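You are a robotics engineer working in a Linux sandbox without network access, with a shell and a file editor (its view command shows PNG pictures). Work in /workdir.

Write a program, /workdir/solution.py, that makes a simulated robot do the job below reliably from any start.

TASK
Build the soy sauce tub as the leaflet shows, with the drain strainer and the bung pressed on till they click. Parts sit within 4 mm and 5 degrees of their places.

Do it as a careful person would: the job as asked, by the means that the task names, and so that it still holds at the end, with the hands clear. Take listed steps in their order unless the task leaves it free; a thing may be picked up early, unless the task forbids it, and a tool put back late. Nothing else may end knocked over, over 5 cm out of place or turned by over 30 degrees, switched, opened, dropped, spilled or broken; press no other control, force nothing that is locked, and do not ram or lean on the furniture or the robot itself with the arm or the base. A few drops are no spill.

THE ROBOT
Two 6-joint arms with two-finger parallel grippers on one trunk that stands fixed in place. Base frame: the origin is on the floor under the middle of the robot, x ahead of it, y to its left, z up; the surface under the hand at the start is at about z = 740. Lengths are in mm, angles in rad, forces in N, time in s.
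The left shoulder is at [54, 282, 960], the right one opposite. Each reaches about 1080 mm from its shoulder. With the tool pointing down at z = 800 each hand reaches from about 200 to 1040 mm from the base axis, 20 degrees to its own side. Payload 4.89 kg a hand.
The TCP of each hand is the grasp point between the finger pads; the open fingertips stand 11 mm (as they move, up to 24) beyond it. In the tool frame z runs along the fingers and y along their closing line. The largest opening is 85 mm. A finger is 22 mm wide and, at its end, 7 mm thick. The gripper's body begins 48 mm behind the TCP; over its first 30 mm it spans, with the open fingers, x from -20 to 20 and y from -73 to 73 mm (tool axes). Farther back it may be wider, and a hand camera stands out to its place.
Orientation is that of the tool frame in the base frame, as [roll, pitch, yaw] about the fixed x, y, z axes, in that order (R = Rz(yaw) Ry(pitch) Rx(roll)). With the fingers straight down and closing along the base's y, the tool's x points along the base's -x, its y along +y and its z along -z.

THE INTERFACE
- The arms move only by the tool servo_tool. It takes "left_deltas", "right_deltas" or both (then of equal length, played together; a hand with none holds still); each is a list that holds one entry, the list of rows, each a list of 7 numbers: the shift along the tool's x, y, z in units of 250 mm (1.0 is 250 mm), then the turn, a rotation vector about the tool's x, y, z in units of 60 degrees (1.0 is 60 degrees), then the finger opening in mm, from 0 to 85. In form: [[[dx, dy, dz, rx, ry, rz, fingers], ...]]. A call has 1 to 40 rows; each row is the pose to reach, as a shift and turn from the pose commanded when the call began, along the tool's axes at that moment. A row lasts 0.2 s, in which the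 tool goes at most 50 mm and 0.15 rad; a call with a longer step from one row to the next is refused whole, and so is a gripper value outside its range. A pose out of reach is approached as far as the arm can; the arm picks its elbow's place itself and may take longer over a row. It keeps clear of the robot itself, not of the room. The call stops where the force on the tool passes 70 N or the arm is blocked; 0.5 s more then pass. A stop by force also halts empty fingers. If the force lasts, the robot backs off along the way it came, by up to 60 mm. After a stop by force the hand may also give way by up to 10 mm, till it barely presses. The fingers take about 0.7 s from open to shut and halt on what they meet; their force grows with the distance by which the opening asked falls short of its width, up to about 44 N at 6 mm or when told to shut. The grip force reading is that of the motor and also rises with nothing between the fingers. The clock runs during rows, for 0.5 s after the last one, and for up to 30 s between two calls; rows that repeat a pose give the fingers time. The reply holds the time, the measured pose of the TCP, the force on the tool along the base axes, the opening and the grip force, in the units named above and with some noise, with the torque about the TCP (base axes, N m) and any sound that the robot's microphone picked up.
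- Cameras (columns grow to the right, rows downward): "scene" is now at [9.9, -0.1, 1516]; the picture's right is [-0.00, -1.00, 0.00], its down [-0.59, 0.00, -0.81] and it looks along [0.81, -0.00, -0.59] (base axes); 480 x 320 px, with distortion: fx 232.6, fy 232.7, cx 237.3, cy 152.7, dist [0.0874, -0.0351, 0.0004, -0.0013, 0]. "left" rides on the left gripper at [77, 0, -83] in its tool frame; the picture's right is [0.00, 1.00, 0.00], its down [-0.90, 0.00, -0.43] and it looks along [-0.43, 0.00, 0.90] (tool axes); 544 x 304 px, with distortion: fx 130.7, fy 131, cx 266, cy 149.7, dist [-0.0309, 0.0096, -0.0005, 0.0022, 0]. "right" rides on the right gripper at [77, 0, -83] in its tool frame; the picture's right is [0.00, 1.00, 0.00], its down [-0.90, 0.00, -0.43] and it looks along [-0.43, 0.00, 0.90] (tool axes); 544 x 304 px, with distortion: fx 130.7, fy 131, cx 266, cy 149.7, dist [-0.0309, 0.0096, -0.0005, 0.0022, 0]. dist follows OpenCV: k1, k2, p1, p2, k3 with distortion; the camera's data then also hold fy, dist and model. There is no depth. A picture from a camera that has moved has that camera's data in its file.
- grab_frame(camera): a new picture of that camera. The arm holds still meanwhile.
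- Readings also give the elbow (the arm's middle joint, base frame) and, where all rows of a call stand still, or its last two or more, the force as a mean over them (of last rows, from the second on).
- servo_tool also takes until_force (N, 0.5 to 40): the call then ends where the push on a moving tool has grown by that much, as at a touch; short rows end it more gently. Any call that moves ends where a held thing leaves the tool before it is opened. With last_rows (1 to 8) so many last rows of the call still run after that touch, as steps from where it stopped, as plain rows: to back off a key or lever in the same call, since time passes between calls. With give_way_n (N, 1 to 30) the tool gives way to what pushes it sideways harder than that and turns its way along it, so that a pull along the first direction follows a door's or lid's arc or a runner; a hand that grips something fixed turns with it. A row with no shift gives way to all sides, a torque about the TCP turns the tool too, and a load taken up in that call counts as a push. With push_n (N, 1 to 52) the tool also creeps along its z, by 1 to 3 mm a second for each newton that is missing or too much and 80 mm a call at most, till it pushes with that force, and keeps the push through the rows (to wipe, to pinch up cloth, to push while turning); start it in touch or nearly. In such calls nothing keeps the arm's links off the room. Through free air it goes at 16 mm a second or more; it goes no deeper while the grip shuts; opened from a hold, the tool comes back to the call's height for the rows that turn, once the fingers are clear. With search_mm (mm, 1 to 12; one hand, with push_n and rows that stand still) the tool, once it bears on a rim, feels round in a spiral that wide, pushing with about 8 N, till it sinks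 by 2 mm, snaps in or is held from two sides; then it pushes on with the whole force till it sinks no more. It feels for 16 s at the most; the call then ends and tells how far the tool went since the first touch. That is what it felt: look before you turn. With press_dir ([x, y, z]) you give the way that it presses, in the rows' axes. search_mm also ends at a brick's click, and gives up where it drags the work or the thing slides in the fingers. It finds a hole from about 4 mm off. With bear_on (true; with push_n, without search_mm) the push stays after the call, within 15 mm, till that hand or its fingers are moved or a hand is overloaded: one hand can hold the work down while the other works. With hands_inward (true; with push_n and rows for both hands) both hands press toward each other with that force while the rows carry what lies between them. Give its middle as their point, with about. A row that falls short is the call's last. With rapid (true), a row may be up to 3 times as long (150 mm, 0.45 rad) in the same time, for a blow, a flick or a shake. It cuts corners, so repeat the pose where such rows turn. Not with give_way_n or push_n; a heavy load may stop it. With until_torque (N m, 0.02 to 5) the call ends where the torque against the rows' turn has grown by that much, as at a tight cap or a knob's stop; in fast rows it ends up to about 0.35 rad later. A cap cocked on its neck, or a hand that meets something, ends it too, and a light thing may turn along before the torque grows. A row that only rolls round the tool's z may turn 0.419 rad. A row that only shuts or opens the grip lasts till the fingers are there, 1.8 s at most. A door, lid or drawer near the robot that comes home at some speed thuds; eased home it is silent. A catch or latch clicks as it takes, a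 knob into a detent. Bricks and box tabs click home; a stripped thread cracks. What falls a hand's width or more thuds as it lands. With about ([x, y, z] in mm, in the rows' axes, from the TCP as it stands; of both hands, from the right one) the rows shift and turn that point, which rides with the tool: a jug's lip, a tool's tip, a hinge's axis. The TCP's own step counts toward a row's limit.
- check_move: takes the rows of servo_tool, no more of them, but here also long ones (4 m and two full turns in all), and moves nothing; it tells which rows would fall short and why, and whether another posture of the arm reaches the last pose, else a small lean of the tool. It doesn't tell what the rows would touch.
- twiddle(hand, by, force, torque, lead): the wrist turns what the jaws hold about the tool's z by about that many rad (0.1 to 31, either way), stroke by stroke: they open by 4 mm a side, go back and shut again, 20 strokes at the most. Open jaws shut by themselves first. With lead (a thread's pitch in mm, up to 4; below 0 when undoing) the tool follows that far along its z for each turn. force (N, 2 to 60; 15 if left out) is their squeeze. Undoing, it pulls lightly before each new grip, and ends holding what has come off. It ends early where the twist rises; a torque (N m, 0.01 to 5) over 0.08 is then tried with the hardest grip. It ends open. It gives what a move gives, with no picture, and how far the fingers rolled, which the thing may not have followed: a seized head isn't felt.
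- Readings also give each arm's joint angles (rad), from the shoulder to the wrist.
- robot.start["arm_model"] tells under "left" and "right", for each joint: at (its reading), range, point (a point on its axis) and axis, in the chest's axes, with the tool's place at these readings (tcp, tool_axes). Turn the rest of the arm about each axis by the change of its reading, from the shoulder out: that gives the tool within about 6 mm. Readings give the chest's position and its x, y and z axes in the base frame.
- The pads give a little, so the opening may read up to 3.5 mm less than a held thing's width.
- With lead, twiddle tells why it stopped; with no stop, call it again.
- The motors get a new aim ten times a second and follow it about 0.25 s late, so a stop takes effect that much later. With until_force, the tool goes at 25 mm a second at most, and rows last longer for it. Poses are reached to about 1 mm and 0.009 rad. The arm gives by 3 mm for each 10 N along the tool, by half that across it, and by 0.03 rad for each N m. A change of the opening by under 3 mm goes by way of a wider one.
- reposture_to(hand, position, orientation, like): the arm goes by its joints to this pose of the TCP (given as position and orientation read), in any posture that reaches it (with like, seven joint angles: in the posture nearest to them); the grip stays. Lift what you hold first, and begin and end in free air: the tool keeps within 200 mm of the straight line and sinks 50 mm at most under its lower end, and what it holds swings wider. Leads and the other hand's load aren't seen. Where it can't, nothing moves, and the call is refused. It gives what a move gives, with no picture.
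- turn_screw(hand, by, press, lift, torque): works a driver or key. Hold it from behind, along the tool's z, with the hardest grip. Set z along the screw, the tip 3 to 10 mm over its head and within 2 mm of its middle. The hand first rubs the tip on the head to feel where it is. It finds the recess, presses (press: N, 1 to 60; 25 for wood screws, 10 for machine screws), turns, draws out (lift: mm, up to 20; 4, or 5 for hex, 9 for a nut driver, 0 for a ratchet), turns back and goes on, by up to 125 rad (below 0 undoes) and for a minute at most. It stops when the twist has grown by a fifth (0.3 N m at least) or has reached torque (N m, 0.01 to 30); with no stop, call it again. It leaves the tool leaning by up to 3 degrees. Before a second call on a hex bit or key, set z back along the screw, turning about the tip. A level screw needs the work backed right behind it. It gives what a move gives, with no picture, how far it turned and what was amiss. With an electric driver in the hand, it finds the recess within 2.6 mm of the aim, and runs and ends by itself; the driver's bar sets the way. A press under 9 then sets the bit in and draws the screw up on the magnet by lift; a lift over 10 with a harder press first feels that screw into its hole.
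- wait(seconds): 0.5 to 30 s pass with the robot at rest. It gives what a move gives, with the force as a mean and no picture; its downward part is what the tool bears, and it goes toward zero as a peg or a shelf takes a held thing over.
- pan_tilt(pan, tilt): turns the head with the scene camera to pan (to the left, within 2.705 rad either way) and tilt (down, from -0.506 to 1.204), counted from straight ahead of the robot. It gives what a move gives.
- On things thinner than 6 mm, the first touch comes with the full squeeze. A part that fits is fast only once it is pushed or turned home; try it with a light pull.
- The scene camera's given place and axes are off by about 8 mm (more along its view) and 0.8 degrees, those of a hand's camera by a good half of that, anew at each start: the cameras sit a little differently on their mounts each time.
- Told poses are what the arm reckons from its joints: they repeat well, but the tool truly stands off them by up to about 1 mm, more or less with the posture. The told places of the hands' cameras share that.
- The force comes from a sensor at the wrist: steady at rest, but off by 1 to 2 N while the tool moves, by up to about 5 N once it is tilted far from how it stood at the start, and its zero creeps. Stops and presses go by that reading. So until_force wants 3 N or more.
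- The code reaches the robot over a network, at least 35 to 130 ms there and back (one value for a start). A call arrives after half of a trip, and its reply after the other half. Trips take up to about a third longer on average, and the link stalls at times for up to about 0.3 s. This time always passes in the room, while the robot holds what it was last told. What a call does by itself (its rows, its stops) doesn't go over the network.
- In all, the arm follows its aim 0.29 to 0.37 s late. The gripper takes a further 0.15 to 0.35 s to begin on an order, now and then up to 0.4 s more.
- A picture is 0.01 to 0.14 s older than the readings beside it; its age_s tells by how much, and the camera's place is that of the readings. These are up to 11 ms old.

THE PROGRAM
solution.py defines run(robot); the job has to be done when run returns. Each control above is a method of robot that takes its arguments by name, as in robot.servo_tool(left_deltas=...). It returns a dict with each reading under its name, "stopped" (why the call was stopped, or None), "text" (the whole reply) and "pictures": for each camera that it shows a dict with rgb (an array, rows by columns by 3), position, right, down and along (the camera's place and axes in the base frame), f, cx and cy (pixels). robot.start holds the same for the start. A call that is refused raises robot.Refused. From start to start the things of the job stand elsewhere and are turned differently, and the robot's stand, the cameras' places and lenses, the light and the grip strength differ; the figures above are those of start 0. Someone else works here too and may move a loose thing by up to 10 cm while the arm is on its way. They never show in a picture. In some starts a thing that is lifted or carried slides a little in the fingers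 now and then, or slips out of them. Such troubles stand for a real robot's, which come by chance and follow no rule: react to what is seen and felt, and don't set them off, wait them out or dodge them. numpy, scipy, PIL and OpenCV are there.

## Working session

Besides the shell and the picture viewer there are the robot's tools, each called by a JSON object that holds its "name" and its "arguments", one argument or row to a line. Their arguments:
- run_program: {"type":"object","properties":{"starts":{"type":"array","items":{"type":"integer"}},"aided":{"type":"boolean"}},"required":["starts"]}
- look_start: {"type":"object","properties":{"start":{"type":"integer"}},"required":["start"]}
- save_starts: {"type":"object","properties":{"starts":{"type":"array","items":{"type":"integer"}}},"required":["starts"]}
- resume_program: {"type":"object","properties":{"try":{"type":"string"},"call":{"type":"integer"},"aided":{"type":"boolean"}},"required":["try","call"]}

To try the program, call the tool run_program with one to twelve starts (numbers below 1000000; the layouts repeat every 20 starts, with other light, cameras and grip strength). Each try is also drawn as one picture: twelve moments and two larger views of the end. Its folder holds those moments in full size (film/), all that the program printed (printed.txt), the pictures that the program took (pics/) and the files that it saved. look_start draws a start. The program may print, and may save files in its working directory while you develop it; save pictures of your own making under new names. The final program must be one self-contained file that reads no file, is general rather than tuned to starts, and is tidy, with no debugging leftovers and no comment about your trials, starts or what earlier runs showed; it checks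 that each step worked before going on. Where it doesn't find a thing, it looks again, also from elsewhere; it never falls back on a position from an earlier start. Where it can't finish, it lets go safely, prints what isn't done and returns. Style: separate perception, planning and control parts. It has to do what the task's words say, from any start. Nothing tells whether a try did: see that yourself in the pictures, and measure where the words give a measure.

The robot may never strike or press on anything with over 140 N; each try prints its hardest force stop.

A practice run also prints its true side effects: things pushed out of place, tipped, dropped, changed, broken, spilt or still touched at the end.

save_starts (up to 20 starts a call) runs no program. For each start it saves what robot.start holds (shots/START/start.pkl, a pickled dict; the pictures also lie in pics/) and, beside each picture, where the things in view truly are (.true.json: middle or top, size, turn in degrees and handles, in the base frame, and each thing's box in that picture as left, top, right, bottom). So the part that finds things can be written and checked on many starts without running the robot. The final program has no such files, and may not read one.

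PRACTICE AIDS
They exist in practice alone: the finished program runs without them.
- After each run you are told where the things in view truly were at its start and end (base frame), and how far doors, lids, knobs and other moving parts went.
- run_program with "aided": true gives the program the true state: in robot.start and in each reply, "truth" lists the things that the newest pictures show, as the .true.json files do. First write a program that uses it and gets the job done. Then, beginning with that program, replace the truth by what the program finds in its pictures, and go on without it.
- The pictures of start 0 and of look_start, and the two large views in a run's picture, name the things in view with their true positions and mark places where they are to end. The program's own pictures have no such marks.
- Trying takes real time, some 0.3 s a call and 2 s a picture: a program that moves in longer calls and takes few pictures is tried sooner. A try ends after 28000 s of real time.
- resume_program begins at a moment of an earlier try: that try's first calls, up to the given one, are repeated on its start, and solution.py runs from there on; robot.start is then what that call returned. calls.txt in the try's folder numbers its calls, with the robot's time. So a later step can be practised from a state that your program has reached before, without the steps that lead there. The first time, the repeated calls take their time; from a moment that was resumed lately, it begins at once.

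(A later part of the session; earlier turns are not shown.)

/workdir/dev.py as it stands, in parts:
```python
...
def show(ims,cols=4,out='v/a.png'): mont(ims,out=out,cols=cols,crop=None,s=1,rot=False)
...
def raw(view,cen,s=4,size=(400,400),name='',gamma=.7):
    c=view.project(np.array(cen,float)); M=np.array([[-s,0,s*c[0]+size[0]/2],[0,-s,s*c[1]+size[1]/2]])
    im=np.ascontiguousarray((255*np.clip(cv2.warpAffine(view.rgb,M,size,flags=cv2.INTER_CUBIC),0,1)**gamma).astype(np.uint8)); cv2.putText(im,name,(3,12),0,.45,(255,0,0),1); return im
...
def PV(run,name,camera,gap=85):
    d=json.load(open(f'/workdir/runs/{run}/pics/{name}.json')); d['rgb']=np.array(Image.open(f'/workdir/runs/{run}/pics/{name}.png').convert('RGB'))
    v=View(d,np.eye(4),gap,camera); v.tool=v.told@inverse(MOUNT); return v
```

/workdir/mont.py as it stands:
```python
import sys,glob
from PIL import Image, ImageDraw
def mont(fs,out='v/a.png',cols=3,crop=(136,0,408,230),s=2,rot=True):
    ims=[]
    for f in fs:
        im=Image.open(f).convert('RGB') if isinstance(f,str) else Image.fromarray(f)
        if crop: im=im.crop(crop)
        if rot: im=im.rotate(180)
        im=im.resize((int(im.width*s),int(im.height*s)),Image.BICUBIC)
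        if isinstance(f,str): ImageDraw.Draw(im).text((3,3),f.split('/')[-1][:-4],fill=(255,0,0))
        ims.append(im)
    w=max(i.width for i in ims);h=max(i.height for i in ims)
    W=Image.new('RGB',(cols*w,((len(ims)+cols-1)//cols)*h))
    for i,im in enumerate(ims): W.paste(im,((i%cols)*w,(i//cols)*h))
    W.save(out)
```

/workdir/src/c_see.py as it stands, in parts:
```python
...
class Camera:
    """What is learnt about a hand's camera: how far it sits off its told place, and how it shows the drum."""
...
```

{"name": "run_program", "arguments": {
  "starts": [68,69,70,71,72,74,75,76,77,93]
}}

```text
start 68: the program ran to its end; ended at 667 s after 335 calls; force stops 0; side effects: none; picture: runs/034_start68/film.png
truly, at the start (base frame, mm): tub bottom middle [825.0, -35.0, 780.0], turned -94.0 degrees; stave middle [817.0, 350.0, 812.0], turned -88.0 degrees; stave middle [818.0, 302.0, 812.0], turned -88.0 degrees; stave middle [820.0, 254.0, 812.0], turned -88.0 degrees; stave middle [821.0, 206.0, 812.0], turned -88.0 degrees; stave middle [822.0, 158.0, 812.0], turned -88.0 degrees; stave middle [824.0, 110.0, 812.0], turned -88.0 degrees; stave middle [912.0, 353.0, 812.0], turned -88.0 degrees; stave middle [913.0, 305.0, 812.0], turned -88.0 degrees; stave middle [915.0, 257.0, 812.0], turned -88.0 degrees; stave middle [916.0, 209.0, 812.0], turned -88.0 degrees; stave middle [917.0, 161.0, 812.0], turned -88.0 degrees; stave middle [919.0, 113.0, 812.0], turned -88.0 degrees; broad hoop middle [871.0, -263.0, 763.0], turned -90.0 degrees; narrow hoop middle [701.0, -263.0, 758.0], turned -90.0 degrees; drip dish middle [741.0, 128.0, 757.0], turned -88.0 degrees
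truly, at the end (base frame, mm): tub bottom middle [825.0, -35.0, 780.0], turned -94.0 degrees; stave middle [824.0, -91.0, 860.0], turned 145.0 degrees; stave middle [802.0, -66.0, 860.0], turned 114.0 degrees; stave middle [795.0, -32.0, 860.0], turned 85.0 degrees; stave middle [806.0, 0.0, 860.0], turned 56.0 degrees; stave middle [832.0, 22.0, 860.0], turned 26.0 degrees; broad hoop middle [860.0, -36.0, 825.0], turned -35.0 degrees; narrow hoop middle [860.0, -37.0, 902.0], turned -80.0 degrees; drip dish middle [736.0, -28.0, 763.0], turned -91.0 degrees; wooden tap middle [767.0, -30.0, 783.0], turned -94.0 degrees; tap key middle [756.0, -30.0, 793.0], turned -94.0 degrees; tub lid middle [861.0, -37.0, 932.0], turned -94.0 degrees; bung middle [861.0, -37.0, 933.0], turned -77.0 degrees; hoop board middle [788.0, -325.0, 754.0], turned -90.0 degrees
The tub is built.

start 69: the program ran to its end; ended at 822 s after 405 calls; force stops 0; side effects: none; picture: runs/034_start69/film.png
truly, at the start (base frame, mm): tub bottom middle [836.0, -68.0, 780.0], turned -89.0 degrees; stave middle [820.0, 355.0, 812.0], turned -90.0 degrees; stave middle [820.0, 307.0, 812.0], turned -90.0 degrees; stave middle [820.0, 259.0, 812.0], turned -90.0 degrees; stave middle [820.0, 211.0, 812.0], turned -90.0 degrees; stave middle [820.0, 163.0, 812.0], turned -90.0 degrees; stave middle [820.0, 115.0, 812.0], turned -90.0 degrees; stave middle [915.0, 355.0, 812.0], turned -90.0 degrees; stave middle [915.0, 307.0, 812.0], turned -90.0 degrees; stave middle [915.0, 259.0, 812.0], turned -90.0 degrees; stave middle [915.0, 211.0, 812.0], turned -90.0 degrees; stave middle [915.0, 163.0, 812.0], turned -90.0 degrees; stave middle [915.0, 115.0,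 812.0], turned -90.0 degrees; broad hoop middle [871.0, -263.0, 763.0], turned -90.0 degrees; narrow hoop middle [701.0, -263.0, 758.0], turned -90.0 degrees; drip dish middle [738.0, 135.0, 757.0], turned -90.0 degrees
truly, at the end (base frame, mm): tub bottom middle [836.0, -68.0, 780.0], turned -89.0 degrees; stave middle [840.0, -125.0, 860.0], turned 151.0 degrees; stave middle [815.0, -102.0, 860.0], turned 121.0 degrees; stave middle [806.0, -69.0, 860.0], turned 91.0 degrees; stave middle [815.0, -36.0, 860.0], turned 61.0 degrees; stave middle [838.0, -12.0, 860.0], turned 31.0 degrees; stave middle [871.0, -2.0, 860.0], turned 2.0 degrees; broad hoop middle [873.0, -68.0, 825.0], turned -60.0 degrees; narrow hoop middle [871.0, -68.0, 902.0], turned -74.0 degrees; drip dish middle [747.0, -70.0, 763.0], turned -87.0 degrees; wooden tap middle [778.0, -70.0, 783.0], turned -88.0 degrees; tap key middle [767.0, -70.0, 793.0], turned -89.0 degrees; tub lid middle [870.0, -69.0, 932.0], turned -89.0 degrees; bung middle [870.0, -69.0, 933.0], turned -102.0 degrees; hoop board middle [788.0, -325.0, 754.0], turned -90.0 degrees
The spigot key doesn't sit on its place; looking again.
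The lid isn't seen where it was; looking again.
The tub is built.

start 70: the program ran to its end; ended at 756 s after 378 calls; force stops 0; side effects: none; picture: runs/034_start70/film.png
truly, at the start (base frame, mm): tub bottom middle [835.0, -62.0, 780.0], turned -94.0 degrees; stave middle [820.0, 355.0, 812.0], turned -90.0 degrees; stave middle [820.0, 307.0, 812.0], turned -90.0 degrees; stave middle [820.0, 259.0, 812.0], turned -90.0 degrees; stave middle [820.0, 211.0, 812.0], turned -90.0 degrees; stave middle [820.0, 163.0, 812.0], turned -90.0 degrees; stave middle [820.0, 115.0, 812.0], turned -90.0 degrees; stave middle [915.0, 355.0, 812.0], turned -90.0 degrees; stave middle [915.0, 307.0, 812.0], turned -90.0 degrees; stave middle [915.0, 259.0, 812.0], turned -90.0 degrees; stave middle [915.0, 211.0, 812.0], turned -90.0 degrees; stave middle [915.0, 163.0, 812.0], turned -90.0 degrees; stave middle [915.0, 115.0, 812.0], turned -90.0 degrees; broad hoop middle [871.0, -263.0, 763.0], turned -90.0 degrees; narrow hoop middle [701.0, -263.0, 758.0], turned -90.0 degrees; drip dish middle [738.0, 135.0, 757.0], turned -90.0 degrees
truly, at the end (base frame, mm): tub bottom middle [835.0, -62.0, 780.0], turned -94.0 degrees; stave middle [833.0, -120.0, 860.0], turned 146.0 degrees; stave middle [811.0, -94.0, 860.0], turned 116.0 degrees; stave middle [805.0, -60.0, 860.0], turned 85.0 degrees; stave middle [816.0, -28.0, 860.0], turned 55.0 degrees; stave middle [842.0, -6.0, 860.0], turned 25.0 degrees; broad hoop middle [871.0, -66.0, 825.0], turned -64.0 degrees; narrow hoop middle [871.0, -65.0, 902.0], turned -65.0 degrees; drip dish middle [746.0, -55.0, 763.0], turned -93.0 degrees; wooden tap middle [777.0, -58.0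, 783.0], turned -94.0 degrees; tap key middle [766.0, -57.0, 793.0], turned -95.0 degrees; tub lid middle [871.0, -64.0, 932.0], turned -94.0 degrees; bung middle [871.0, -64.0, 933.0], turned -98.0 degrees; hoop board middle [788.0, -325.0, 754.0], turned -90.0 degrees
The lid doesn't sit on its place; looking again.
The tub is built.

start 71: the program ran to its end; ended at 718 s after 354 calls; force stops 0; side effects: none; picture: runs/034_start71/film.png
truly, at the start (base frame, mm): tub bottom middle [807.0, -30.0, 780.0], turned -92.0 degrees; stave middle [820.0, 355.0, 812.0], turned -90.0 degrees; stave middle [820.0, 307.0, 812.0], turned -90.0 degrees; stave middle [820.0, 259.0, 812.0], turned -90.0 degrees; stave middle [820.0, 211.0, 812.0], turned -90.0 degrees; stave middle [820.0, 163.0, 812.0], turned -90.0 degrees; stave middle [820.0, 115.0, 812.0], turned -90.0 degrees; stave middle [915.0, 355.0, 812.0], turned -90.0 degrees; stave middle [915.0, 307.0, 812.0], turned -90.0 degrees; stave middle [915.0, 259.0, 812.0], turned -90.0 degrees; stave middle [915.0, 211.0, 812.0], turned -90.0 degrees; stave middle [915.0, 163.0, 812.0], turned -90.0 degrees; stave middle [915.0, 115.0, 812.0], turned -90.0 degrees; broad hoop middle [871.0, -263.0, 763.0], turned -90.0 degrees; narrow hoop middle [701.0, -263.0, 758.0], turned -90.0 degrees; drip dish middle [738.0, 135.0, 757.0], turned -90.0 degrees
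truly, at the end (base frame, mm): tub bottom middle [808.0, -31.0, 780.0], turned -92.0 degrees; stave middle [809.0, -87.0, 860.0], turned 148.0 degrees; stave middle [786.0, -62.0, 860.0], turned 118.0 degrees; stave middle [778.0, -29.0, 860.0], turned 88.0 degrees; stave middle [788.0, 3.0, 860.0], turned 59.0 degrees; stave middle [812.0, 27.0, 860.0], turned 28.0 degrees; broad hoop middle [845.0, -31.0, 825.0], turned -66.0 degrees; narrow hoop middle [843.0, -32.0, 902.0], turned -77.0 degrees; drip dish middle [719.0, -28.0, 763.0], turned -90.0 degrees; wooden tap middle [751.0, -29.0, 783.0], turned -91.0 degrees; tap key middle [739.0, -29.0, 793.0], turned -92.0 degrees; tub lid middle [843.0, -31.0, 932.0], turned -92.0 degrees; bung middle [843.0, -31.0, 933.0], turned -92.0 degrees; hoop board middle [788.0, -325.0, 754.0], turned -90.0 degrees
The broad hoop isn't seen where it was; looking again.
The tub is built.

start 72: the program ran to its end; ended at 734 s after 367 calls; force stops 0; side effects: none; picture: runs/034_start72/film.png
truly, at the start (base frame, mm): tub bottom middle [790.0, -73.0, 780.0], turned -90.0 degrees; stave middle [820.0, 355.0, 812.0], turned -90.0 degrees; stave middle [820.0, 307.0, 812.0], turned -90.0 degrees; stave middle [820.0, 259.0, 812.0], turned -90.0 degrees; stave middle [820.0, 211.0, 812.0], turned -90.0 degrees; stave middle [820.0, 163.0, 812.0], turned -90.0 degrees; stave middle [820.0, 115.0, 812.0], turned -90.0 degrees; stave middle [915.0, 355.0, 812.0], turned -90.0 degrees; stave middle [915.0, 307.0, 812.0], turned -90.0 degrees; stave middle [915.0, 259.0, 812.0], turned -90.0 degrees; stave middle [915.0, 211.0, 812.0], turned -90.0 degrees; stave middle [915.0, 163.0, 812.0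], turned -90.0 degrees; stave middle [915.0, 115.0, 812.0], turned -90.0 degrees; broad hoop middle [871.0, -263.0, 763.0], turned -90.0 degrees; narrow hoop middle [701.0, -263.0, 758.0], turned -90.0 degrees; drip dish middle [738.0, 135.0, 757.0], turned -90.0 degrees
truly, at the end (base frame, mm): tub bottom middle [790.0, -73.0, 780.0], turned -90.0 degrees; stave middle [793.0, -130.0, 860.0], turned 150.0 degrees; stave middle [769.0, -107.0, 860.0], turned 119.0 degrees; stave middle [760.0, -74.0, 860.0], turned 90.0 degrees; stave middle [769.0, -41.0, 860.0], turned 60.0 degrees; stave middle [793.0, -17.0, 860.0], turned 30.0 degrees; stave middle [826.0, -8.0, 860.0], turned 0.0 degrees; broad hoop middle [825.0, -73.0, 825.0], turned -73.0 degrees; narrow hoop middle [825.0, -75.0, 902.0], turned -88.0 degrees; drip dish middle [701.0, -73.0, 763.0], turned -105.0 degrees; wooden tap middle [732.0, -73.0, 783.0], turned -90.0 degrees; tap key middle [721.0, -74.0, 793.0], turned -90.0 degrees; tub lid middle [826.0, -74.0, 932.0], turned -90.0 degrees; bung middle [826.0, -74.0, 933.0], turned -89.0 degrees; hoop board middle [788.0, -325.0, 754.0], turned -90.0 degrees
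The narrow hoop slipped out of the hand; looking again.
The tub is built.

start 74: the program ran to its end; ended at 732 s after 384 calls; force stops 0; side effects: none; picture: runs/034_start74/film.png
truly, at the start (base frame, mm): tub bottom middle [837.0, -65.0, 780.0], turned -93.0 degrees; stave middle [820.0, 355.0, 812.0], turned -90.0 degrees; stave middle [820.0, 307.0, 812.0], turned -90.0 degrees; stave middle [820.0, 259.0, 812.0], turned -90.0 degrees; stave middle [820.0, 211.0, 812.0], turned -90.0 degrees; stave middle [820.0, 163.0, 812.0], turned -90.0 degrees; stave middle [820.0, 115.0, 812.0], turned -90.0 degrees; stave middle [915.0, 355.0, 812.0], turned -90.0 degrees; stave middle [915.0, 307.0, 812.0], turned -90.0 degrees; stave middle [915.0, 259.0, 812.0], turned -90.0 degrees; stave middle [915.0, 211.0, 812.0], turned -90.0 degrees; stave middle [915.0, 163.0, 812.0], turned -90.0 degrees; stave middle [915.0, 115.0, 812.0], turned -90.0 degrees; broad hoop middle [871.0, -263.0, 763.0], turned -90.0 degrees; narrow hoop middle [701.0, -263.0, 758.0], turned -90.0 degrees; drip dish middle [738.0, 135.0, 757.0], turned -90.0 degrees
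truly, at the end (base frame, mm): tub bottom middle [837.0, -65.0, 780.0], turned -93.0 degrees; stave middle [837.0, -122.0, 860.0], turned 146.0 degrees; stave middle [815.0, -97.0, 860.0], turned 117.0 degrees; stave middle [808.0, -63.0, 860.0], turned 86.0 degrees; stave middle [819.0, -31.0, 860.0], turned 57.0 degrees; stave middle [844.0, -8.0, 860.0], turned 26.0 degrees; stave middle [877.0, -1.0, 860.0], turned -4.0 degrees; broad hoop middle [874.0, -68.0, 825.0], turned -34.0 degrees; narrow hoop middle [873.0, -68.0, 902.0], turned -67.0 degrees; drip dish middle [751.0, -60.0, 763.0], turned -93.0 degrees; wooden tap middle [780.0, -62.0, 783.0], turned -92.0 degrees; tap key middle [769.0, -62.0, 793.0], turned -93.0 degrees; tub lid middle [873.0, -67.0, 932.0], turned -94.0 degrees; bung middle [873.0, -67.0, 933.0], turned -48.0 degrees; hoop board middle [788.0, -325.0, 754.0], turned -90.0 degrees
The stave slipped out of the hand; looking again.
The narrow hoop isn't seen where it was; looking again.
The tub is built.

start 75: the program ran to its end; ended at 769 s after 380 calls; force stops 0; side effects: none; picture: runs/034_start75/film.png
truly, at the start (base frame, mm): tub bottom middle [836.0, -71.0, 780.0], turned -92.0 degrees; stave middle [820.0, 355.0, 812.0], turned -90.0 degrees; stave middle [820.0, 307.0, 812.0], turned -90.0 degrees; stave middle [820.0, 259.0, 812.0], turned -90.0 degrees; stave middle [820.0, 211.0, 812.0], turned -90.0 degrees; stave middle [820.0, 163.0, 812.0], turned -90.0 degrees; stave middle [820.0, 115.0, 812.0], turned -90.0 degrees; stave middle [915.0, 355.0, 812.0], turned -90.0 degrees; stave middle [915.0, 307.0, 812.0], turned -90.0 degrees; stave middle [915.0, 259.0, 812.0], turned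 -90.0 degrees; stave middle [915.0, 211.0, 812.0], turned -90.0 degrees; stave middle [915.0, 163.0, 812.0], turned -90.0 degrees; stave middle [915.0, 115.0, 812.0], turned -90.0 degrees; broad hoop middle [871.0, -263.0, 763.0], turned -90.0 degrees; narrow hoop middle [701.0, -263.0, 758.0], turned -90.0 degrees; drip dish middle [738.0, 135.0, 757.0], turned -90.0 degrees
truly, at the end (base frame, mm): tub bottom middle [837.0, -71.0, 780.0], turned -92.0 degrees; stave middle [838.0, -128.0, 860.0], turned 148.0 degrees; stave middle [817.0, -37.0, 860.0], turned 58.0 degrees; stave middle [815.0, -103.0, 860.0], turned 118.0 degrees; stave middle [807.0, -70.0, 860.0], turned 88.0 degrees; stave middle [842.0, -14.0, 860.0], turned 28.0 degrees; stave middle [875.0, -6.0, 860.0], turned -1.0 degrees; broad hoop middle [874.0, -72.0, 825.0], turned -61.0 degrees; narrow hoop middle [873.0, -72.0, 902.0], turned -64.0 degrees; drip dish middle [748.0, -68.0, 763.0], turned -92.0 degrees; wooden tap middle [780.0, -70.0, 783.0], turned -90.0 degrees; tap key middle [769.0, -70.0, 793.0], turned -92.0 degrees; tub lid middle [873.0, -72.0, 932.0], turned -92.0 degrees; bung middle [873.0, -72.0, 933.0], turned -91.0 degrees; hoop board middle [788.0, -325.0, 754.0], turned -90.0 degrees
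The lid isn't seen where it was; looking again.
The tub is built.

start 76: the program ran to its end; ended at 679 s after 345 calls; force stops 0; side effects: none; picture: runs/034_start76/film.png
truly, at the start (base frame, mm): tub bottom middle [799.0, -43.0, 780.0], turned -80.0 degrees; stave middle [820.0, 355.0, 812.0], turned -90.0 degrees; stave middle [820.0, 307.0, 812.0], turned -90.0 degrees; stave middle [820.0, 259.0, 812.0], turned -90.0 degrees; stave middle [820.0, 211.0, 812.0], turned -90.0 degrees; stave middle [820.0, 163.0, 812.0], turned -90.0 degrees; stave middle [820.0, 115.0, 812.0], turned -90.0 degrees; stave middle [915.0, 355.0, 812.0], turned -90.0 degrees; stave middle [915.0, 307.0, 812.0], turned -90.0 degrees; stave middle [915.0, 259.0, 812.0], turned -90.0 degrees; stave middle [915.0, 211.0, 812.0], turned -90.0 degrees; stave middle [915.0, 163.0, 812.0], turned -90.0 degrees; stave middle [915.0, 115.0, 812.0], turned -90.0 degrees; broad hoop middle [871.0, -263.0, 763.0], turned -90.0 degrees; narrow hoop middle [701.0, -263.0, 758.0], turned -90.0 degrees; drip dish middle [738.0, 135.0, 757.0], turned -90.0 degrees
truly, at the end (base frame, mm): tub bottom middle [799.0, -43.0, 780.0], turned -80.0 degrees; stave middle [846.0, -101.0, 860.0], turned -169.0 degrees; stave middle [813.0, -98.0, 860.0], turned 161.0 degrees; stave middle [784.0, -79.0, 860.0], turned 130.0 degrees; stave middle [792.0, 14.0, 860.0], turned 40.0 degrees; stave middle [877.0, -87.0, 860.0], turned -139.0 degrees; stave middle [896.0, -59.0, 860.0], turned -109.0 degrees; stave middle [772.0, -15.0, 860.0], turned 71.0 degrees; stave middle [852.0, 256.0, 758.0], turned -179.0 degrees; stave middle [899.0, -25.0, 860.0], turned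 -80.0 degrees; stave middle [884.0, 6.0, 860.0], turned -49.0 degrees; stave middle [856.0, 25.0, 860.0], turned -19.0 degrees; stave middle [823.0, 28.0, 860.0], turned 10.0 degrees; broad hoop middle [871.0, -263.0, 763.0], turned -90.0 degrees; narrow hoop middle [701.0, -263.0, 758.0], turned -90.0 degrees; drip dish middle [713.0, -59.0, 763.0], turned -79.0 degrees
The stave slipped out of the hand; looking again.
The stave slipped out of the hand; looking again.
Stopped: no hand can bring the stave to its place. Not done: stave 12, broad hoop, narrow hoop, lid, bung.

start 77: the program ran to its end; ended at 721 s after 366 calls; force stops 0; side effects: none; picture: runs/034_start77/film.png
truly, at the start (base frame, mm): tub bottom middle [809.0, -34.0, 780.0], turned -87.0 degrees; stave middle [820.0, 355.0, 812.0], turned -90.0 degrees; stave middle [820.0, 307.0, 812.0], turned -90.0 degrees; stave middle [820.0, 259.0, 812.0], turned -90.0 degrees; stave middle [820.0, 211.0, 812.0], turned -90.0 degrees; stave middle [820.0, 163.0, 812.0], turned -90.0 degrees; stave middle [820.0, 115.0, 812.0], turned -90.0 degrees; stave middle [915.0, 355.0, 812.0], turned -90.0 degrees; stave middle [915.0, 307.0, 812.0], turned -90.0 degrees; stave middle [915.0, 259.0, 812.0], turned -90.0 degrees; stave middle [915.0, 211.0, 812.0], turned -90.0 degrees; stave middle [915.0, 163.0, 812.0], turned -90.0 degrees; stave middle [915.0, 115.0, 812.0], turned -90.0 degrees; broad hoop middle [871.0, -263.0, 763.0], turned -90.0 degrees; narrow hoop middle [701.0, -263.0, 758.0], turned -90.0 degrees; drip dish middle [738.0, 135.0, 757.0], turned -90.0 degrees
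truly, at the end (base frame, mm): tub bottom middle [809.0, -34.0, 780.0], turned -87.0 degrees; stave middle [816.0, -91.0, 860.0], turned 153.0 degrees; stave middle [791.0, -68.0, 860.0], turned 124.0 degrees; stave middle [780.0, -36.0, 860.0], turned 95.0 degrees; stave middle [786.0, -3.0, 860.0], turned 62.0 degrees; stave middle [809.0, 23.0, 860.0], turned 33.0 degrees; stave middle [841.0, 34.0, 860.0], turned 3.0 degrees; broad hoop middle [846.0, -31.0, 825.0], turned -55.0 degrees; narrow hoop middle [846.0, -31.0, 902.0], turned -72.0 degrees; drip dish middle [721.0, -39.0, 763.0], turned -102.0 degrees; wooden tap middle [752.0, -38.0, 783.0], turned -86.0 degrees; tap key middle [741.0, -39.0, 793.0], turned -86.0 degrees; tub lid middle [846.0, -31.0, 932.0], turned -87.0 degrees; bung middle [846.0, -31.0, 933.0], turned -88.0 degrees; hoop board middle [788.0, -325.0, 754.0], turned -90.0 degrees
The tub is built.

start 93: the program ran to its end; ended at 956 s after 470 calls; force stops 0; side effects: none; picture: runs/034_start93/film.png
truly, at the start (base frame, mm): tub bottom middle [834.0, -74.0, 780.0], turned -90.0 degrees; stave middle [820.0, 355.0, 812.0], turned -90.0 degrees; stave middle [820.0, 307.0, 812.0], turned -90.0 degrees; stave middle [820.0, 259.0, 812.0], turned -90.0 degrees; stave middle [820.0, 211.0, 812.0], turned -90.0 degrees; stave middle [820.0, 163.0, 812.0], turned -90.0 degrees; stave middle [820.0, 115.0, 812.0], turned -90.0 degrees; stave middle [915.0, 355.0, 812.0], turned -90.0 degrees; stave middle [915.0, 307.0, 812.0], turned -90.0 degrees; stave middle [915.0, 259.0, 812.0], turned -90.0 degrees; stave middle [915.0, 211.0, 812.0], turned -90.0 degrees; stave middle [915.0, 163.0, 812.0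], turned -90.0 degrees; stave middle [915.0, 115.0, 812.0], turned -90.0 degrees; broad hoop middle [871.0, -263.0, 763.0], turned -90.0 degrees; narrow hoop middle [701.0, -263.0, 758.0], turned -90.0 degrees; drip dish middle [738.0, 135.0, 757.0], turned -90.0 degrees
truly, at the end (base frame, mm): tub bottom middle [834.0, -74.0, 780.0], turned -90.0 degrees; stave middle [837.0, -131.0, 860.0], turned 150.0 degrees; stave middle [813.0, -107.0, 860.0], turned 120.0 degrees; stave middle [805.0, -74.0, 860.0], turned 90.0 degrees; stave middle [813.0, -41.0, 860.0], turned 60.0 degrees; stave middle [837.0, -17.0, 860.0], turned 30.0 degrees; stave middle [870.0, -8.0, 860.0], turned 0.0 degrees; broad hoop middle [870.0, -73.0, 825.0], turned -60.0 degrees; narrow hoop middle [870.0, -75.0, 902.0], turned -76.0 degrees; drip dish middle [747.0, -74.0, 763.0], turned -90.0 degrees; wooden tap middle [778.0, -74.0, 783.0], turned -88.0 degrees; tap key middle [767.0, -75.0, 793.0], turned -90.0 degrees; tub lid middle [871.0, -76.0, 932.0], turned -90.0 degrees; bung middle [871.0, -76.0, 933.0], turned -64.0 degrees; hoop board middle [788.0, -325.0, 754.0], turned -90.0 degrees
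The stave slipped out of the hand; looking again.
The narrow hoop slipped out of the hand; looking again.
The bung doesn't sit on its place; looking again.
The bung is laid down for a better grip; looking again.
The tub is built.
```

View /workdir/runs/034_start76/film.png

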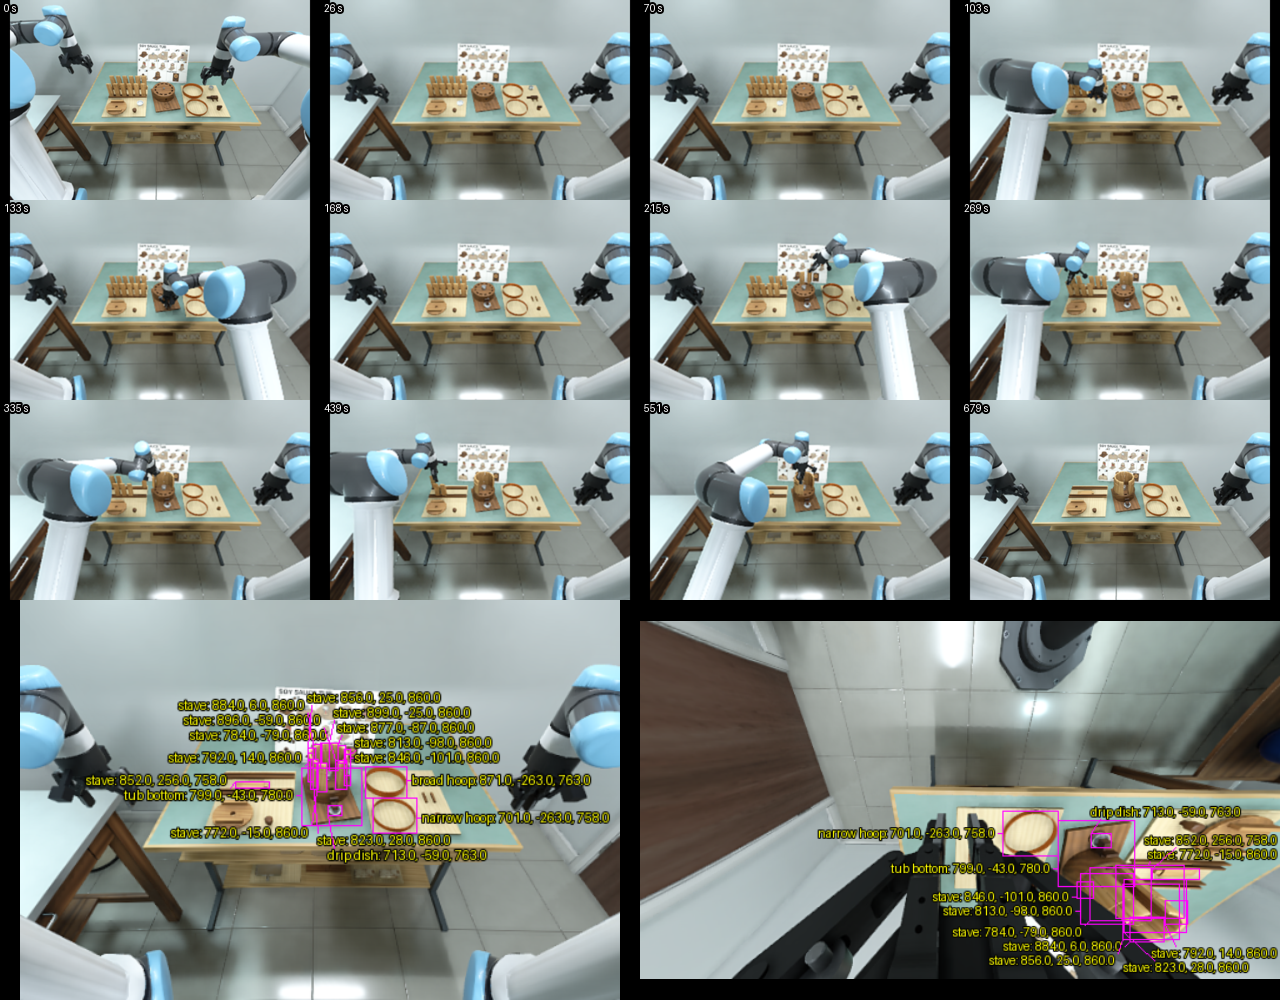

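```bash
cd /workdir && cp -r src src_034; ls runs/034_start76 runs/034_start76/pics | tail -40; tail -45 runs/034_start76/calls.txt | cut -c1-200; cat dev.py
```

```text
310_left.json
310_left.png
312_left.json
312_left.png
316_left.json
316_left.png
318_left.json
318_left.png
324_left.json
324_left.png
333_left.json
333_left.png
338_left.json
338_left.png
344_left.json
344_left.png
350_left.json
350_left.png
355_left.json
355_left.png
361_left.json
361_left.png
367_left.json
367_left.png
373_left.json
373_left.png
375_left.json
375_left.png
377_left.json
377_left.png
379_left.json
379_left.png
381_left.json
381_left.png
384_left.json
384_left.png
386_left.json
386_left.png
389_left.json
389_left.png
301 584.9 s grab_frame
302 586.8 s servo_tool
303 589.2 s servo_tool
304 590.9 s servo_tool
305 593.2 s servo_tool
306 594.9 s servo_tool
307 594.9 s grab_frame
308 596.6 s servo_tool
309 598.5 s servo_tool
310 599.8 s servo_tool
311 607.5 s servo_tool
312 607.5 s grab_frame
313 610.2 s servo_tool
314 611.9 s servo_tool
315 613.8 s servo_tool
316 621.2 s servo_tool
317 621.2 s grab_frame
318 623.3 s servo_tool
319 625.6 s servo_tool
320 627.3 s servo_tool
321 629.0 s servo_tool
322 630.7 s servo_tool
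323 630.8 s grab_frame
324 632.5 s servo_tool
325 634.3 s servo_tool
326 635.4 s servo_tool
327 640.7 s wait
328 644.7 s servo_tool
329 644.8 s grab_frame
330 646.7 s servo_tool
331 646.8 s grab_frame
332 648.9 s servo_tool
333 648.9 s grab_frame
334 650.7 s servo_tool
335 650.7 s grab_frame
336 652.6 s servo_tool
337 652.7 s grab_frame
338 659.2 s servo_tool
339 659.2 s grab_frame
340 663.0 s servo_tool
341 663.0 s grab_frame
342 667.7 s servo_tool
343 669.8 s servo_tool
344 669.9 s grab_frame
345 679.5 s servo_tool
import pickle,glob,sys,os
from PIL import Image
from mont import mont
for f in sorted(glob.glob('/workdir/src/[a-y]_*.py')): exec(compile(open(f).read(),f,'exec'))
np.set_printoptions(precision=2,suppress=True,linewidth=170)
MOUNT=np.eye(4); MOUNT[:3,:3]=Rotation.from_matrix(np.array([[0,1,0],[-.903,0,-.4297],[-.4297,0,.903]]).T).as_matrix(); MOUNT[:3,3]=77,0,-83
H2={'right':np.array([1.057, -3.512, 3.21, 0.57*.573, -0.018*.573, -0.492*.573]),'left':np.array([3.736, 2.914, 5.36, 0.144*.573, -0.248*.573, -0.478*.573])}
def cam(m):
    c=Camera(); c.mount_error=m; return c
def V2(n,run='runs/006_start2'):
    p=pickle.load(open(f'{run}/{n}.pkl','rb'))
    side=p.get('side') or ('left' if n.split('_')[0] in('lid','bung','dish','stave') else 'right')
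    v=View(p,np.eye(4),p.get('gap',85),cam(H2[side])); v.tool=v.told@inverse(MOUNT); return v
def overlay(view,items,s=5,size=None,name='',reach=1.5,cen=None,gamma=.7,screens=()):
    E=[(Edges(view,sh,po,reach,screens),po) for sh,po in items]
    uv=np.concatenate([view.project(apply(po,e.points)) for e,po in E])
    if not len(uv): uv=np.concatenate([view.project(apply(po,sh.points)) for sh,po in items])
    c=(uv.min(0)+uv.max(0))/2 if cen is None else view.project(np.array(cen,float))
    if s is None: s=min(np.array(size)/(np.ptp(uv,axis=0)+14))
    size=size or (400,400)
    M=np.array([[-s,0,s*c[0]+size[0]/2],[0,-s,s*c[1]+size[1]/2]])
    im=cv2.warpAffine(view.rgb,M,size,flags=cv2.INTER_CUBIC)
    im=np.ascontiguousarray((255*np.clip(im,0,1)**gamma).astype(np.uint8))
    for e,po in E:
        if not len(e.points): continue
        m=e.misses(inverse(view.pose)@po)
        for q,ok in zip(view.project(apply(po,e.points))@M[:,:2].T+M[:,2],(np.abs(m)<.7)&(e.strength>.05)):
            cv2.circle(im,(int(q[0]*16),int(q[1]*16)),14,(0,255,255) if ok else (255,0,255),-1,cv2.LINE_AA,4)
    cv2.putText(im,name,(3,12),0,.45,(255,0,0),1)
    return im
def show(ims,cols=4,out='v/a.png'): mont(ims,out=out,cols=cols,crop=None,s=1,rot=False)
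def fitdims(make,views,x0,spread,reaches=(2.5,2,1.5,1.5,1.2)):
    """make(x)->(shape,pose); linearised by re-matching nearest points"""
    x=np.array(x0,float); spread=np.array(spread,float)
    for reach in reaches:
        sh,po=make(x); E=[Edges(v,sh,po,reach) for v in views]; W=apply(po,sh.points)
        D=[]
        for k in range(len(x)):
            s2,p2=make(x+1e-4*np.eye(len(x))[k]); W2=apply(p2,s2.points)
            from scipy.spatial import cKDTree
            d,j=cKDTree(W2).query(W); D.append((W2[j]-W)/1e-4*(d<1e-2)[:,None])
        D=np.array(D); xl=x.copy()
        def res(y):
            Wy=W+np.tensordot(y-xl,D,1)
            return np.concatenate([np.sum((e.view.project(Wy[e.index])-e.found)*e.across,1) for e in E])
        x,cov=solve(res,x,spread,np.concatenate([e.weight for e in E]),.5*reach,np.array(x0,float))
    return x,np.sqrt(np.diag(cov))
import json,time
def startviews(st):
    d=pickle.load(open(f'shots/{st}/start.pkl','rb')); out=[]
    for s in ('left','right'):
        v=View(d['pictures'][s],np.eye(4),85,Camera()); v.tool=v.told@inverse(MOUNT); out.append(v)
    return out
def truetub(st):
    t=json.load(open(f'shots/{st%20}/pics/000_scene.true.json'))['things'][0]
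    return upright(*t['centre'][:2],740,t['yaw']+90)@shift(36)
def loadview(f,m):
    p=pickle.load(open(f,'rb')); return View(p,p['tool'],p['gap'],m)
def survey(st):
    r=f'runs/011_start{st}'; S=[];C=[]; tubs=[]
    for side in ('right','left'):
        m=Camera(); c=[loadview(f,m) for f in sorted(glob.glob(f'{r}/{side}_c*.pkl'))]; tubs.append(calibrate(c,truetub(st)).pose)
        C+=c; S+=[loadview(f,m) for f in sorted(glob.glob(f'{r}/{side}_s*.pkl'))]
    return S,C,tubs
def camof(d):
    c=Camera(); c.__dict__.update(d)
    if 'colour_doubt' not in d: c.drum_colour=np.array([[1,.5,0],[0,1,-.25],[0,0,1]])@c.drum_colour; c.colour_doubt=np.zeros(3)
    return c
def RV(run,n):
    p=pickle.load(open(f'/workdir/runs/{run}/v{n}.pkl','rb')); c=camof(p['camera']); return View(p,p['tool'],p['gap'],c)
def raw(view,cen,s=4,size=(400,400),name='',gamma=.7):
    c=view.project(np.array(cen,float)); M=np.array([[-s,0,s*c[0]+size[0]/2],[0,-s,s*c[1]+size[1]/2]])
    im=np.ascontiguousarray((255*np.clip(cv2.warpAffine(view.rgb,M,size,flags=cv2.INTER_CUBIC),0,1)**gamma).astype(np.uint8)); cv2.putText(im,name,(3,12),0,.45,(255,0,0),1); return im
note=lambda *a:None
def fitdims(make,views,x0,spread,reaches=(3,2.5,2,1.5,1.5,1.2),poses=None):
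    """make(x)->(shape,pose); poses: optional per-view frame"""
    from scipy.spatial import cKDTree
    x0=np.array(x0,float); x=x0.copy(); spread=np.array(spread,float); poses=poses or [np.eye(4)]*len(views)
    for reach in reaches:
        sh,po=make(x); E=[Edges(v,sh,P@po,reach) for v,P in zip(views,poses)]; W=apply(po,sh.points); D=[]
        for k in range(len(x)):
            s2,p2=make(x+1e-4*np.eye(len(x))[k]); W2=apply(p2,s2.points)
            d,j=cKDTree(W2).query(W); D.append((W2[j]-W)/1e-4*(d<1e-2)[:,None])
        D=np.array(D); xl=x.copy()
        def res(y):
            Wy=W+np.tensordot(y+x0-xl,D,1)
            return np.concatenate([np.sum((e.view.project(apply(P,Wy[e.index]))-e.found)*e.across,1) for e,P in zip(E,poses)])
        x=x0+solve(res,x-x0,spread,np.concatenate([e.weight for e in E]),.5*reach)
    return x,np.mean(np.abs(res(x-x0))<.5)
def calviews(run):
    out=[];P=[]
    for ns in ((3,4,5,6),(11,12,13,14)):
        c=Camera(); V=[RV(run,n) for n in ns]
        for v in V: v.camera=c
        f=calibrate(V,truetub(int(run.split('start')[1]))); out+=V; P+=[f.pose]*4
    return out,P
def loadcp(run,k):
    st=pickle.load(open(f'/workdir/runs/{run}/cp{k}.pkl','rb')); b=Bench(); b.things=load_things(st)
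    class A: pass
    arms=[]
    for side,(aim,op,cam,pk) in zip(('right','left'),st['arms']):
        a=A(); a.failed_picks=[]; a.side=side; a.aim=aim; a.opening=op; a.reach=Reach(side); a.camera=camof(cam); arms.append(a)
    return b,arms
def truth(run,n):
    t=pickle.load(open(f'/workdir/runs/{run}/v{n}.pkl','rb'))['truth']; return t['things'] if isinstance(t,dict) else t
def surveyed(run,nv=15):
    V=[RV(run,n) for n in range(nv)]
    for v in V[:7]: v.camera=V[7].camera if 0 else RV(run,[n for n in range(15,40) if pickle.load(open(f'/workdir/runs/{run}/v{n}.pkl','rb'))['side']=='right'][0]).camera
    cl=RV(run,[n for n in range(15,50) if pickle.load(open(f'/workdir/runs/{run}/v{n}.pkl','rb'))['side']=='left'][0]).camera
    for v in V[7:]: v.camera=cl
    b=Bench(); b.things.append(Thing(TUB,pickle.load(open(f'/workdir/runs/{run}/cp0.pkl','rb'))['tub'])); return b,V
def top(b,cen,R=130,s=2,name='',extra=None):
    room=b.room(); c=(np.array(cen[:2])-room.CORNER).astype(int)
    h=room.heights[c[0]-R:c[0]+R,c[1]-R:c[1]+R][::-1,::-1]
    im=cv2.applyColorMap(np.uint8(np.clip(np.sqrt(np.maximum(h-740,0)/200)*255,0,255)),cv2.COLORMAP_TURBO)[...,::-1]
    im=cv2.resize(np.ascontiguousarray(im),None,fx=s,fy=s,interpolation=cv2.INTER_NEAREST); cv2.putText(im,name,(3,12),0,.45,(255,255,255),1); return im
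def lastcp(run): return max(int(f.split('cp')[-1][:-4]) for f in glob.glob(f'/workdir/runs/{run}/cp*.pkl'))
def PV(run,name,camera,gap=85):
    d=json.load(open(f'/workdir/runs/{run}/pics/{name}.json')); d['rgb']=np.array(Image.open(f'/workdir/runs/{run}/pics/{name}.png').convert('RGB'))
    v=View(d,np.eye(4),gap,camera); v.tool=v.told@inverse(MOUNT); return v
```

```bash
cd /workdir && cat > x/a76.py <<'E'
import sys; sys.path.insert(0,'/workdir')
from dev import *
run='034_start76'
ims=[]
for n in ('373_left','375_left','377_left','379_left','381_left','384_left','386_left','389_left'):
    v=PV(run,n,Camera()); ims.append(raw(v,(852,256,758),s=3 if n<'384' else 1.6,size=(320,320),name=n))
show(ims,4)
E
python x/a76.py; cat resc.py | head -60; cat sim.py | head -70
```

```text
"""rescue planning on made-up fallen poses"""
import sys; args=sys.argv[1:]; __name__='x'; exec(open('/workdir/sim.py').read())
rng=np.random.default_rng(int(args[0]))
class A: pass
def arms_():
    out=[]
    for side in ('right','left'):
        a=A(); a.side=side; a.failed_picks=[]; a.reach=Reach(side); a.aim=shift(500,480*a.reach.sign,1020)@turn(y=180); out.append(a)
    return out
def state(st,k):
    b=Bench(); b.things=oracle(st)
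    for i,step in enumerate(LEAFLET[:k]):
        later=[s for s in LEAFLET[i+1:] if s.kind is step.kind]
        t=b.loose(step.kind)[0] if step.kind is not STAVE else min(b.loose(STAVE),key=lambda t:t.pose[1,3]+t.pose[0,3]/3)
        t.pose,t.step,t.on=step.base(b)@step.places[0],step,TUB
    return b
R={'stave':[turn(y=-90),turn(y=90),turn(x=105)],'drain strainer':[turn(y=90),turn(y=180)],'drip dish':[turn(y=180)],'spigot':[turn(x=90),turn(x=180),turn(y=-90),turn()],'spigot key':[turn(y=90),turn(x=90),turn(x=180)],
   'bung':[turn(y=90),turn(y=180)],'lid':[turn(),turn(y=10)],'broad hoop':[turn(y=12)],'narrow hoop':[turn(y=20)]}
for name in args[2:] or R:
    ks=[i for i,s in enumerate(LEAFLET) if s.kind.name==name]
    for ri,rest in enumerate(R[name]):
        res=[]; slow=0
        for n in range(int(args[1])):
            k=rng.choice(ks); step=LEAFLET[k]; b=state(rng.integers(20),k); arms=arms_()
            t=b.loose(step.kind)[0] if step.kind is not STAVE else min(b.loose(STAVE),key=lambda t:t.pose[1,3]+t.pose[0,3]/3)
            room=b.room(t); t.on=None
            while True:
                p=upright(rng.uniform(650,920),rng.uniform(-300,250),0,rng.uniform(0,360))@rest@shift(*-t.kind.middle)
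                sp=room.spare(apply(p,t.kind.skin),2); p=raised(p,-sp.min()); g=room.spare(apply(p,t.kind.skin),2)-apply(p,t.kind.skin)[:,2]
                if np.ptp(g)<1 and -g.max()<760 or t.kind in HOOPS+(LID,) and np.ptp(g)<20 and -g.max()<760: break
            t.pose=p; hops=''
            for hop in range(5):
                t0=time.time(); c=plan_rescue(arms,b,t,step,stages(step.kind)); slow=max(slow,time.time()-t0)
                if c is None: hops+='X(%d,%d)'%tuple(t.middle[:2]); break
                hops+='.' if c.step is step else 'g' if c.step.on else 't'
                if c.step is step: break
                t.pose=c.step.base(b)@c.place
            res.append(hops)
        print(name,ri,' '.join(res),'slow %.1f'%slow,flush=True)
"""planning check with a kinematic robot and true positions"""
import os,sys,time,json; sys.path.insert(0,'/workdir'); from fake import Fake
import glob
for f in sorted(glob.glob('/workdir/src/[a-z]_*.py')): exec(compile(open(f).read(),f,'exec'))
LOG=[]
note=lambda *a:LOG.append(a); keep_view=checkpoint=note_truth=sabotage=lambda *a:None; fit_shape=lambda s,v,p,*a,**k:Fit(p,1)
examine=lambda k,p,*a:Fit(p,1); examine_held=examine; Bench.check=Bench.sits=Job.has_clicked=lambda *a:True; Arm.look=lambda s:None
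_pc=plan_step
def plan_step(*a):
    global CUR,SLOW; t=time.time(); CUR=_pc(*a); SLOW=max(SLOW,time.time()-t); return CUR
_sf=Arm.set_fingers
def sf(s,o): _sf(s,o); s.gap=max(o,CUR.grip.width)
Arm.set_fingers=sf; Job.check_hold=lambda *a:None
_seat=Job.seat
def seat(s,c):
    r=_seat(s,c); c.arm.move(c.stations(s.bench)[2]); return r
Job.seat=seat
_fs=Job.press
Job.press=lambda s,*a:_fs(s,*a) or True
Job.inspect=lambda s:None
def oracle(st):
    t=json.load(open(f'/workdir/shots/{st}/pics/000_scene.true.json'))['things'][0]
    tub=upright(*t['centre'][:2],740,t['yaw']+90)@shift(36); tray=upright(788,235,740)
    T=[Thing(TUB,tub),Thing(STAVE_TRAY,tray),Thing(HOOP_TRAY,upright(788,-325,740)),Thing(STRAINER,upright(903.7,-413.3,750)),Thing(DISH,upright(738,135,750)),Thing(SPIGOT,upright(788.3,-381.3,768.2,90)),Thing(KEY,upright(688,-410,768)),
       Thing(BROAD_HOOP,upright(871,-263,750)),Thing(NARROW_HOOP,upright(701,-263,750)),Thing(LID,upright(698.6,294.8,757)),Thing(BUNG,upright(663,165,764))]
    return T+[Thing(STAVE,p,STAVE_TRAY) for p in rack_places(tray)]
if __name__=='__main__':
  for st in map(int,sys.argv[1:]):
    T=oracle(st); tub=T[0].pose
    def survey(s): s.bench.things=T
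    Job.survey=survey; r=Fake(st); LOG.clear(); SLOW=0; t0=time.process_time(); run(r)
    print(st,tub[:2,3],'%.0f'%heading(tub),'notouch',sum(l[0]=='NO TOUCH' for l in LOG),'sim %.0f cpu %.0f slowest %.1f'%(r.t,time.process_time()-t0,SLOW),' '.join('%s%.0f'%(l[2][0],l[4])+('(%d%d)'%(l[3][0]>860,round((l[3][1]-115)/48)) if 'stave' in l[1] else '') for l in LOG if l[0]=='=='))
```

View /workdir/v/a.png

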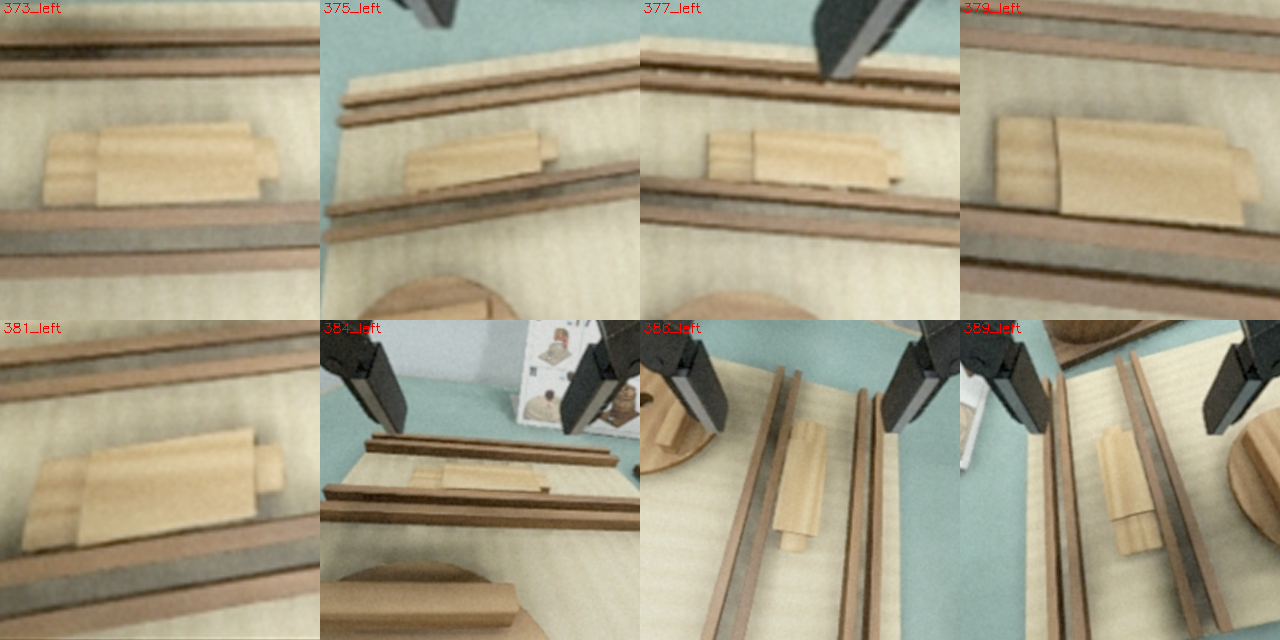

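```bash
cd /workdir && for s in 69 70 93; do echo == $s; ls runs/034_start$s/pics | grep png | tr '\n' ' ' | sed 's/.png//g; s/_right/r/g; s/_left/l/g'; echo; done; sed -n '395,470p' runs/034_start93/calls.txt | awk '{printf "%s:%s:%s ",$1,$2,substr($4,1,4)}'
```

```text
== 69
000l 000r 000_scene 003r 006r 008r 011r 013r 016r 018r 021r 025l 027l 030l 032l 035l 037l 040l 042l 046r 053r 059r 063l 069l 080l 084r 090r 097r 100r 106r 112r 116r 118r 120r 123r 125r 127r 130r 133r 136r 138r 141r 145l 147l 149l 151l 153l 156l 158l 160l 164r 166r 169r 173r 178r 184r 189r 195r 200r 205r 211r 216r 223l 229l 234l 239l 245l 250l 256l 261l 266l 272l 277l 282l 288l 293l 300l 305l 311l 317l 323l 329l 334l 339l 345l 351l 356l 363l 368l 374r 379r 385r 387r 392r 397r 400l 404l 406l 408l 410l 412l 414l 416l 419l 421l 427l 432l 434l 439l 445l 449r 451r 
== 70
000l 000r 000_scene 003r 006r 008r 011r 013r 016r 018r 022l 024l 027l 029l 031l 034l 036l 039l 043r 050r 056r 060l 066l 077l 081r 087r 094r 097r 103r 108r 112r 118r 123r 129r 135r 141r 146r 152r 158r 165l 170l 176l 182l 187l 194l 199l 205l 210l 216l 221l 227l 232l 238l 243l 248l 254l 259l 265l 270l 276l 281l 286l 295l 300l 307l 312l 319r 324r 329r 331r 337r 342r 345l 351l 359l 370l 374r 376r 378r 380r 382r 384r 387r 390r 393r 398r 403r 407l 412l 418l 421r 423r 
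== 93
000l 000r 000_scene 004r 006r 009r 011r 014r 016r 019r 023l 025l 027l 030l 032l 035l 037l 040l 044r 051r 058r 062l 069l 076l 080r 086r 093r 095r 101r 108r 112r 118r 124r 130r 136r 142r 148r 153r 159r 166l 172l 178l 184l 190l 195l 200l 206l 211l 217l 222l 228l 233l 239l 244l 250l 256l 262l 268l 274l 280l 285l 291l 297l 303l 310l 312l 314l 316l 318l 321l 323l 326l 328l 330l 334l 336l 342l 351l 353l 358l 363l 370r 375r 380r 382r 390r 392r 394r 396r 398r 400r 402r 405r 408r 413r 418r 421l 427l 429l 434l 436l 441l 443l 448l 456r 458r 460r 462r 464r 466r 468r 471r 474r 479r 486r 488r 490r 492r 494r 496r 499r 502r 505r 510r 516r 518r 520r 
395:803.6:grab 396:805.6:serv 397:808.0:serv 398:809.7:serv 399:811.1:serv 400:811.2:grab 401:813.3:serv 402:815.0:serv 403:816.2:serv 404:818.9:wait 405:823.4:serv 406:827.2:serv 407:827.3:grab 408:829.0:serv 409:829.1:grab 410:831.2:serv 411:831.3:grab 412:833.2:serv 413:833.3:grab 414:835.4:serv 415:835.5:grab 416:841.0:serv 417:841.1:grab 418:845.0:serv 419:845.1:grab 420:850.0:serv 421:852.2:serv 422:852.3:grab 423:859.2:serv 424:859.3:grab 425:862.2:serv 426:864.0:serv 427:866.0:serv 428:871.7:serv 429:871.8:grab 430:874.0:serv 431:875.4:serv 432:876.9:serv 433:878.7:serv 434:881.3:wait 435:886.6:serv 436:886.7:grab 437:888.8:serv 438:888.9:grab 439:891.0:serv 440:891.1:grab 441:893.2:serv 442:893.3:grab 443:895.6:serv 444:895.7:grab 445:900.8:serv 446:900.9:grab 447:904.7:serv 448:904.9:grab 449:909.7:serv 450:911.9:serv 451:912.1:grab 452:919.7:serv 453:922.5:serv 454:922.6:grab 455:925.4:serv 456:927.2:serv 457:929.5:serv 458:934.8:serv 459:934.9:grab 460:936.4:serv 461:938.6:serv 462:940.4:serv 463:942.9:serv 464:944.7:serv 465:944.8:grab 466:948.2:serv 467:948.3:grab 468:952.1:serv 469:952.3:grab 470:955.8:serv 
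```

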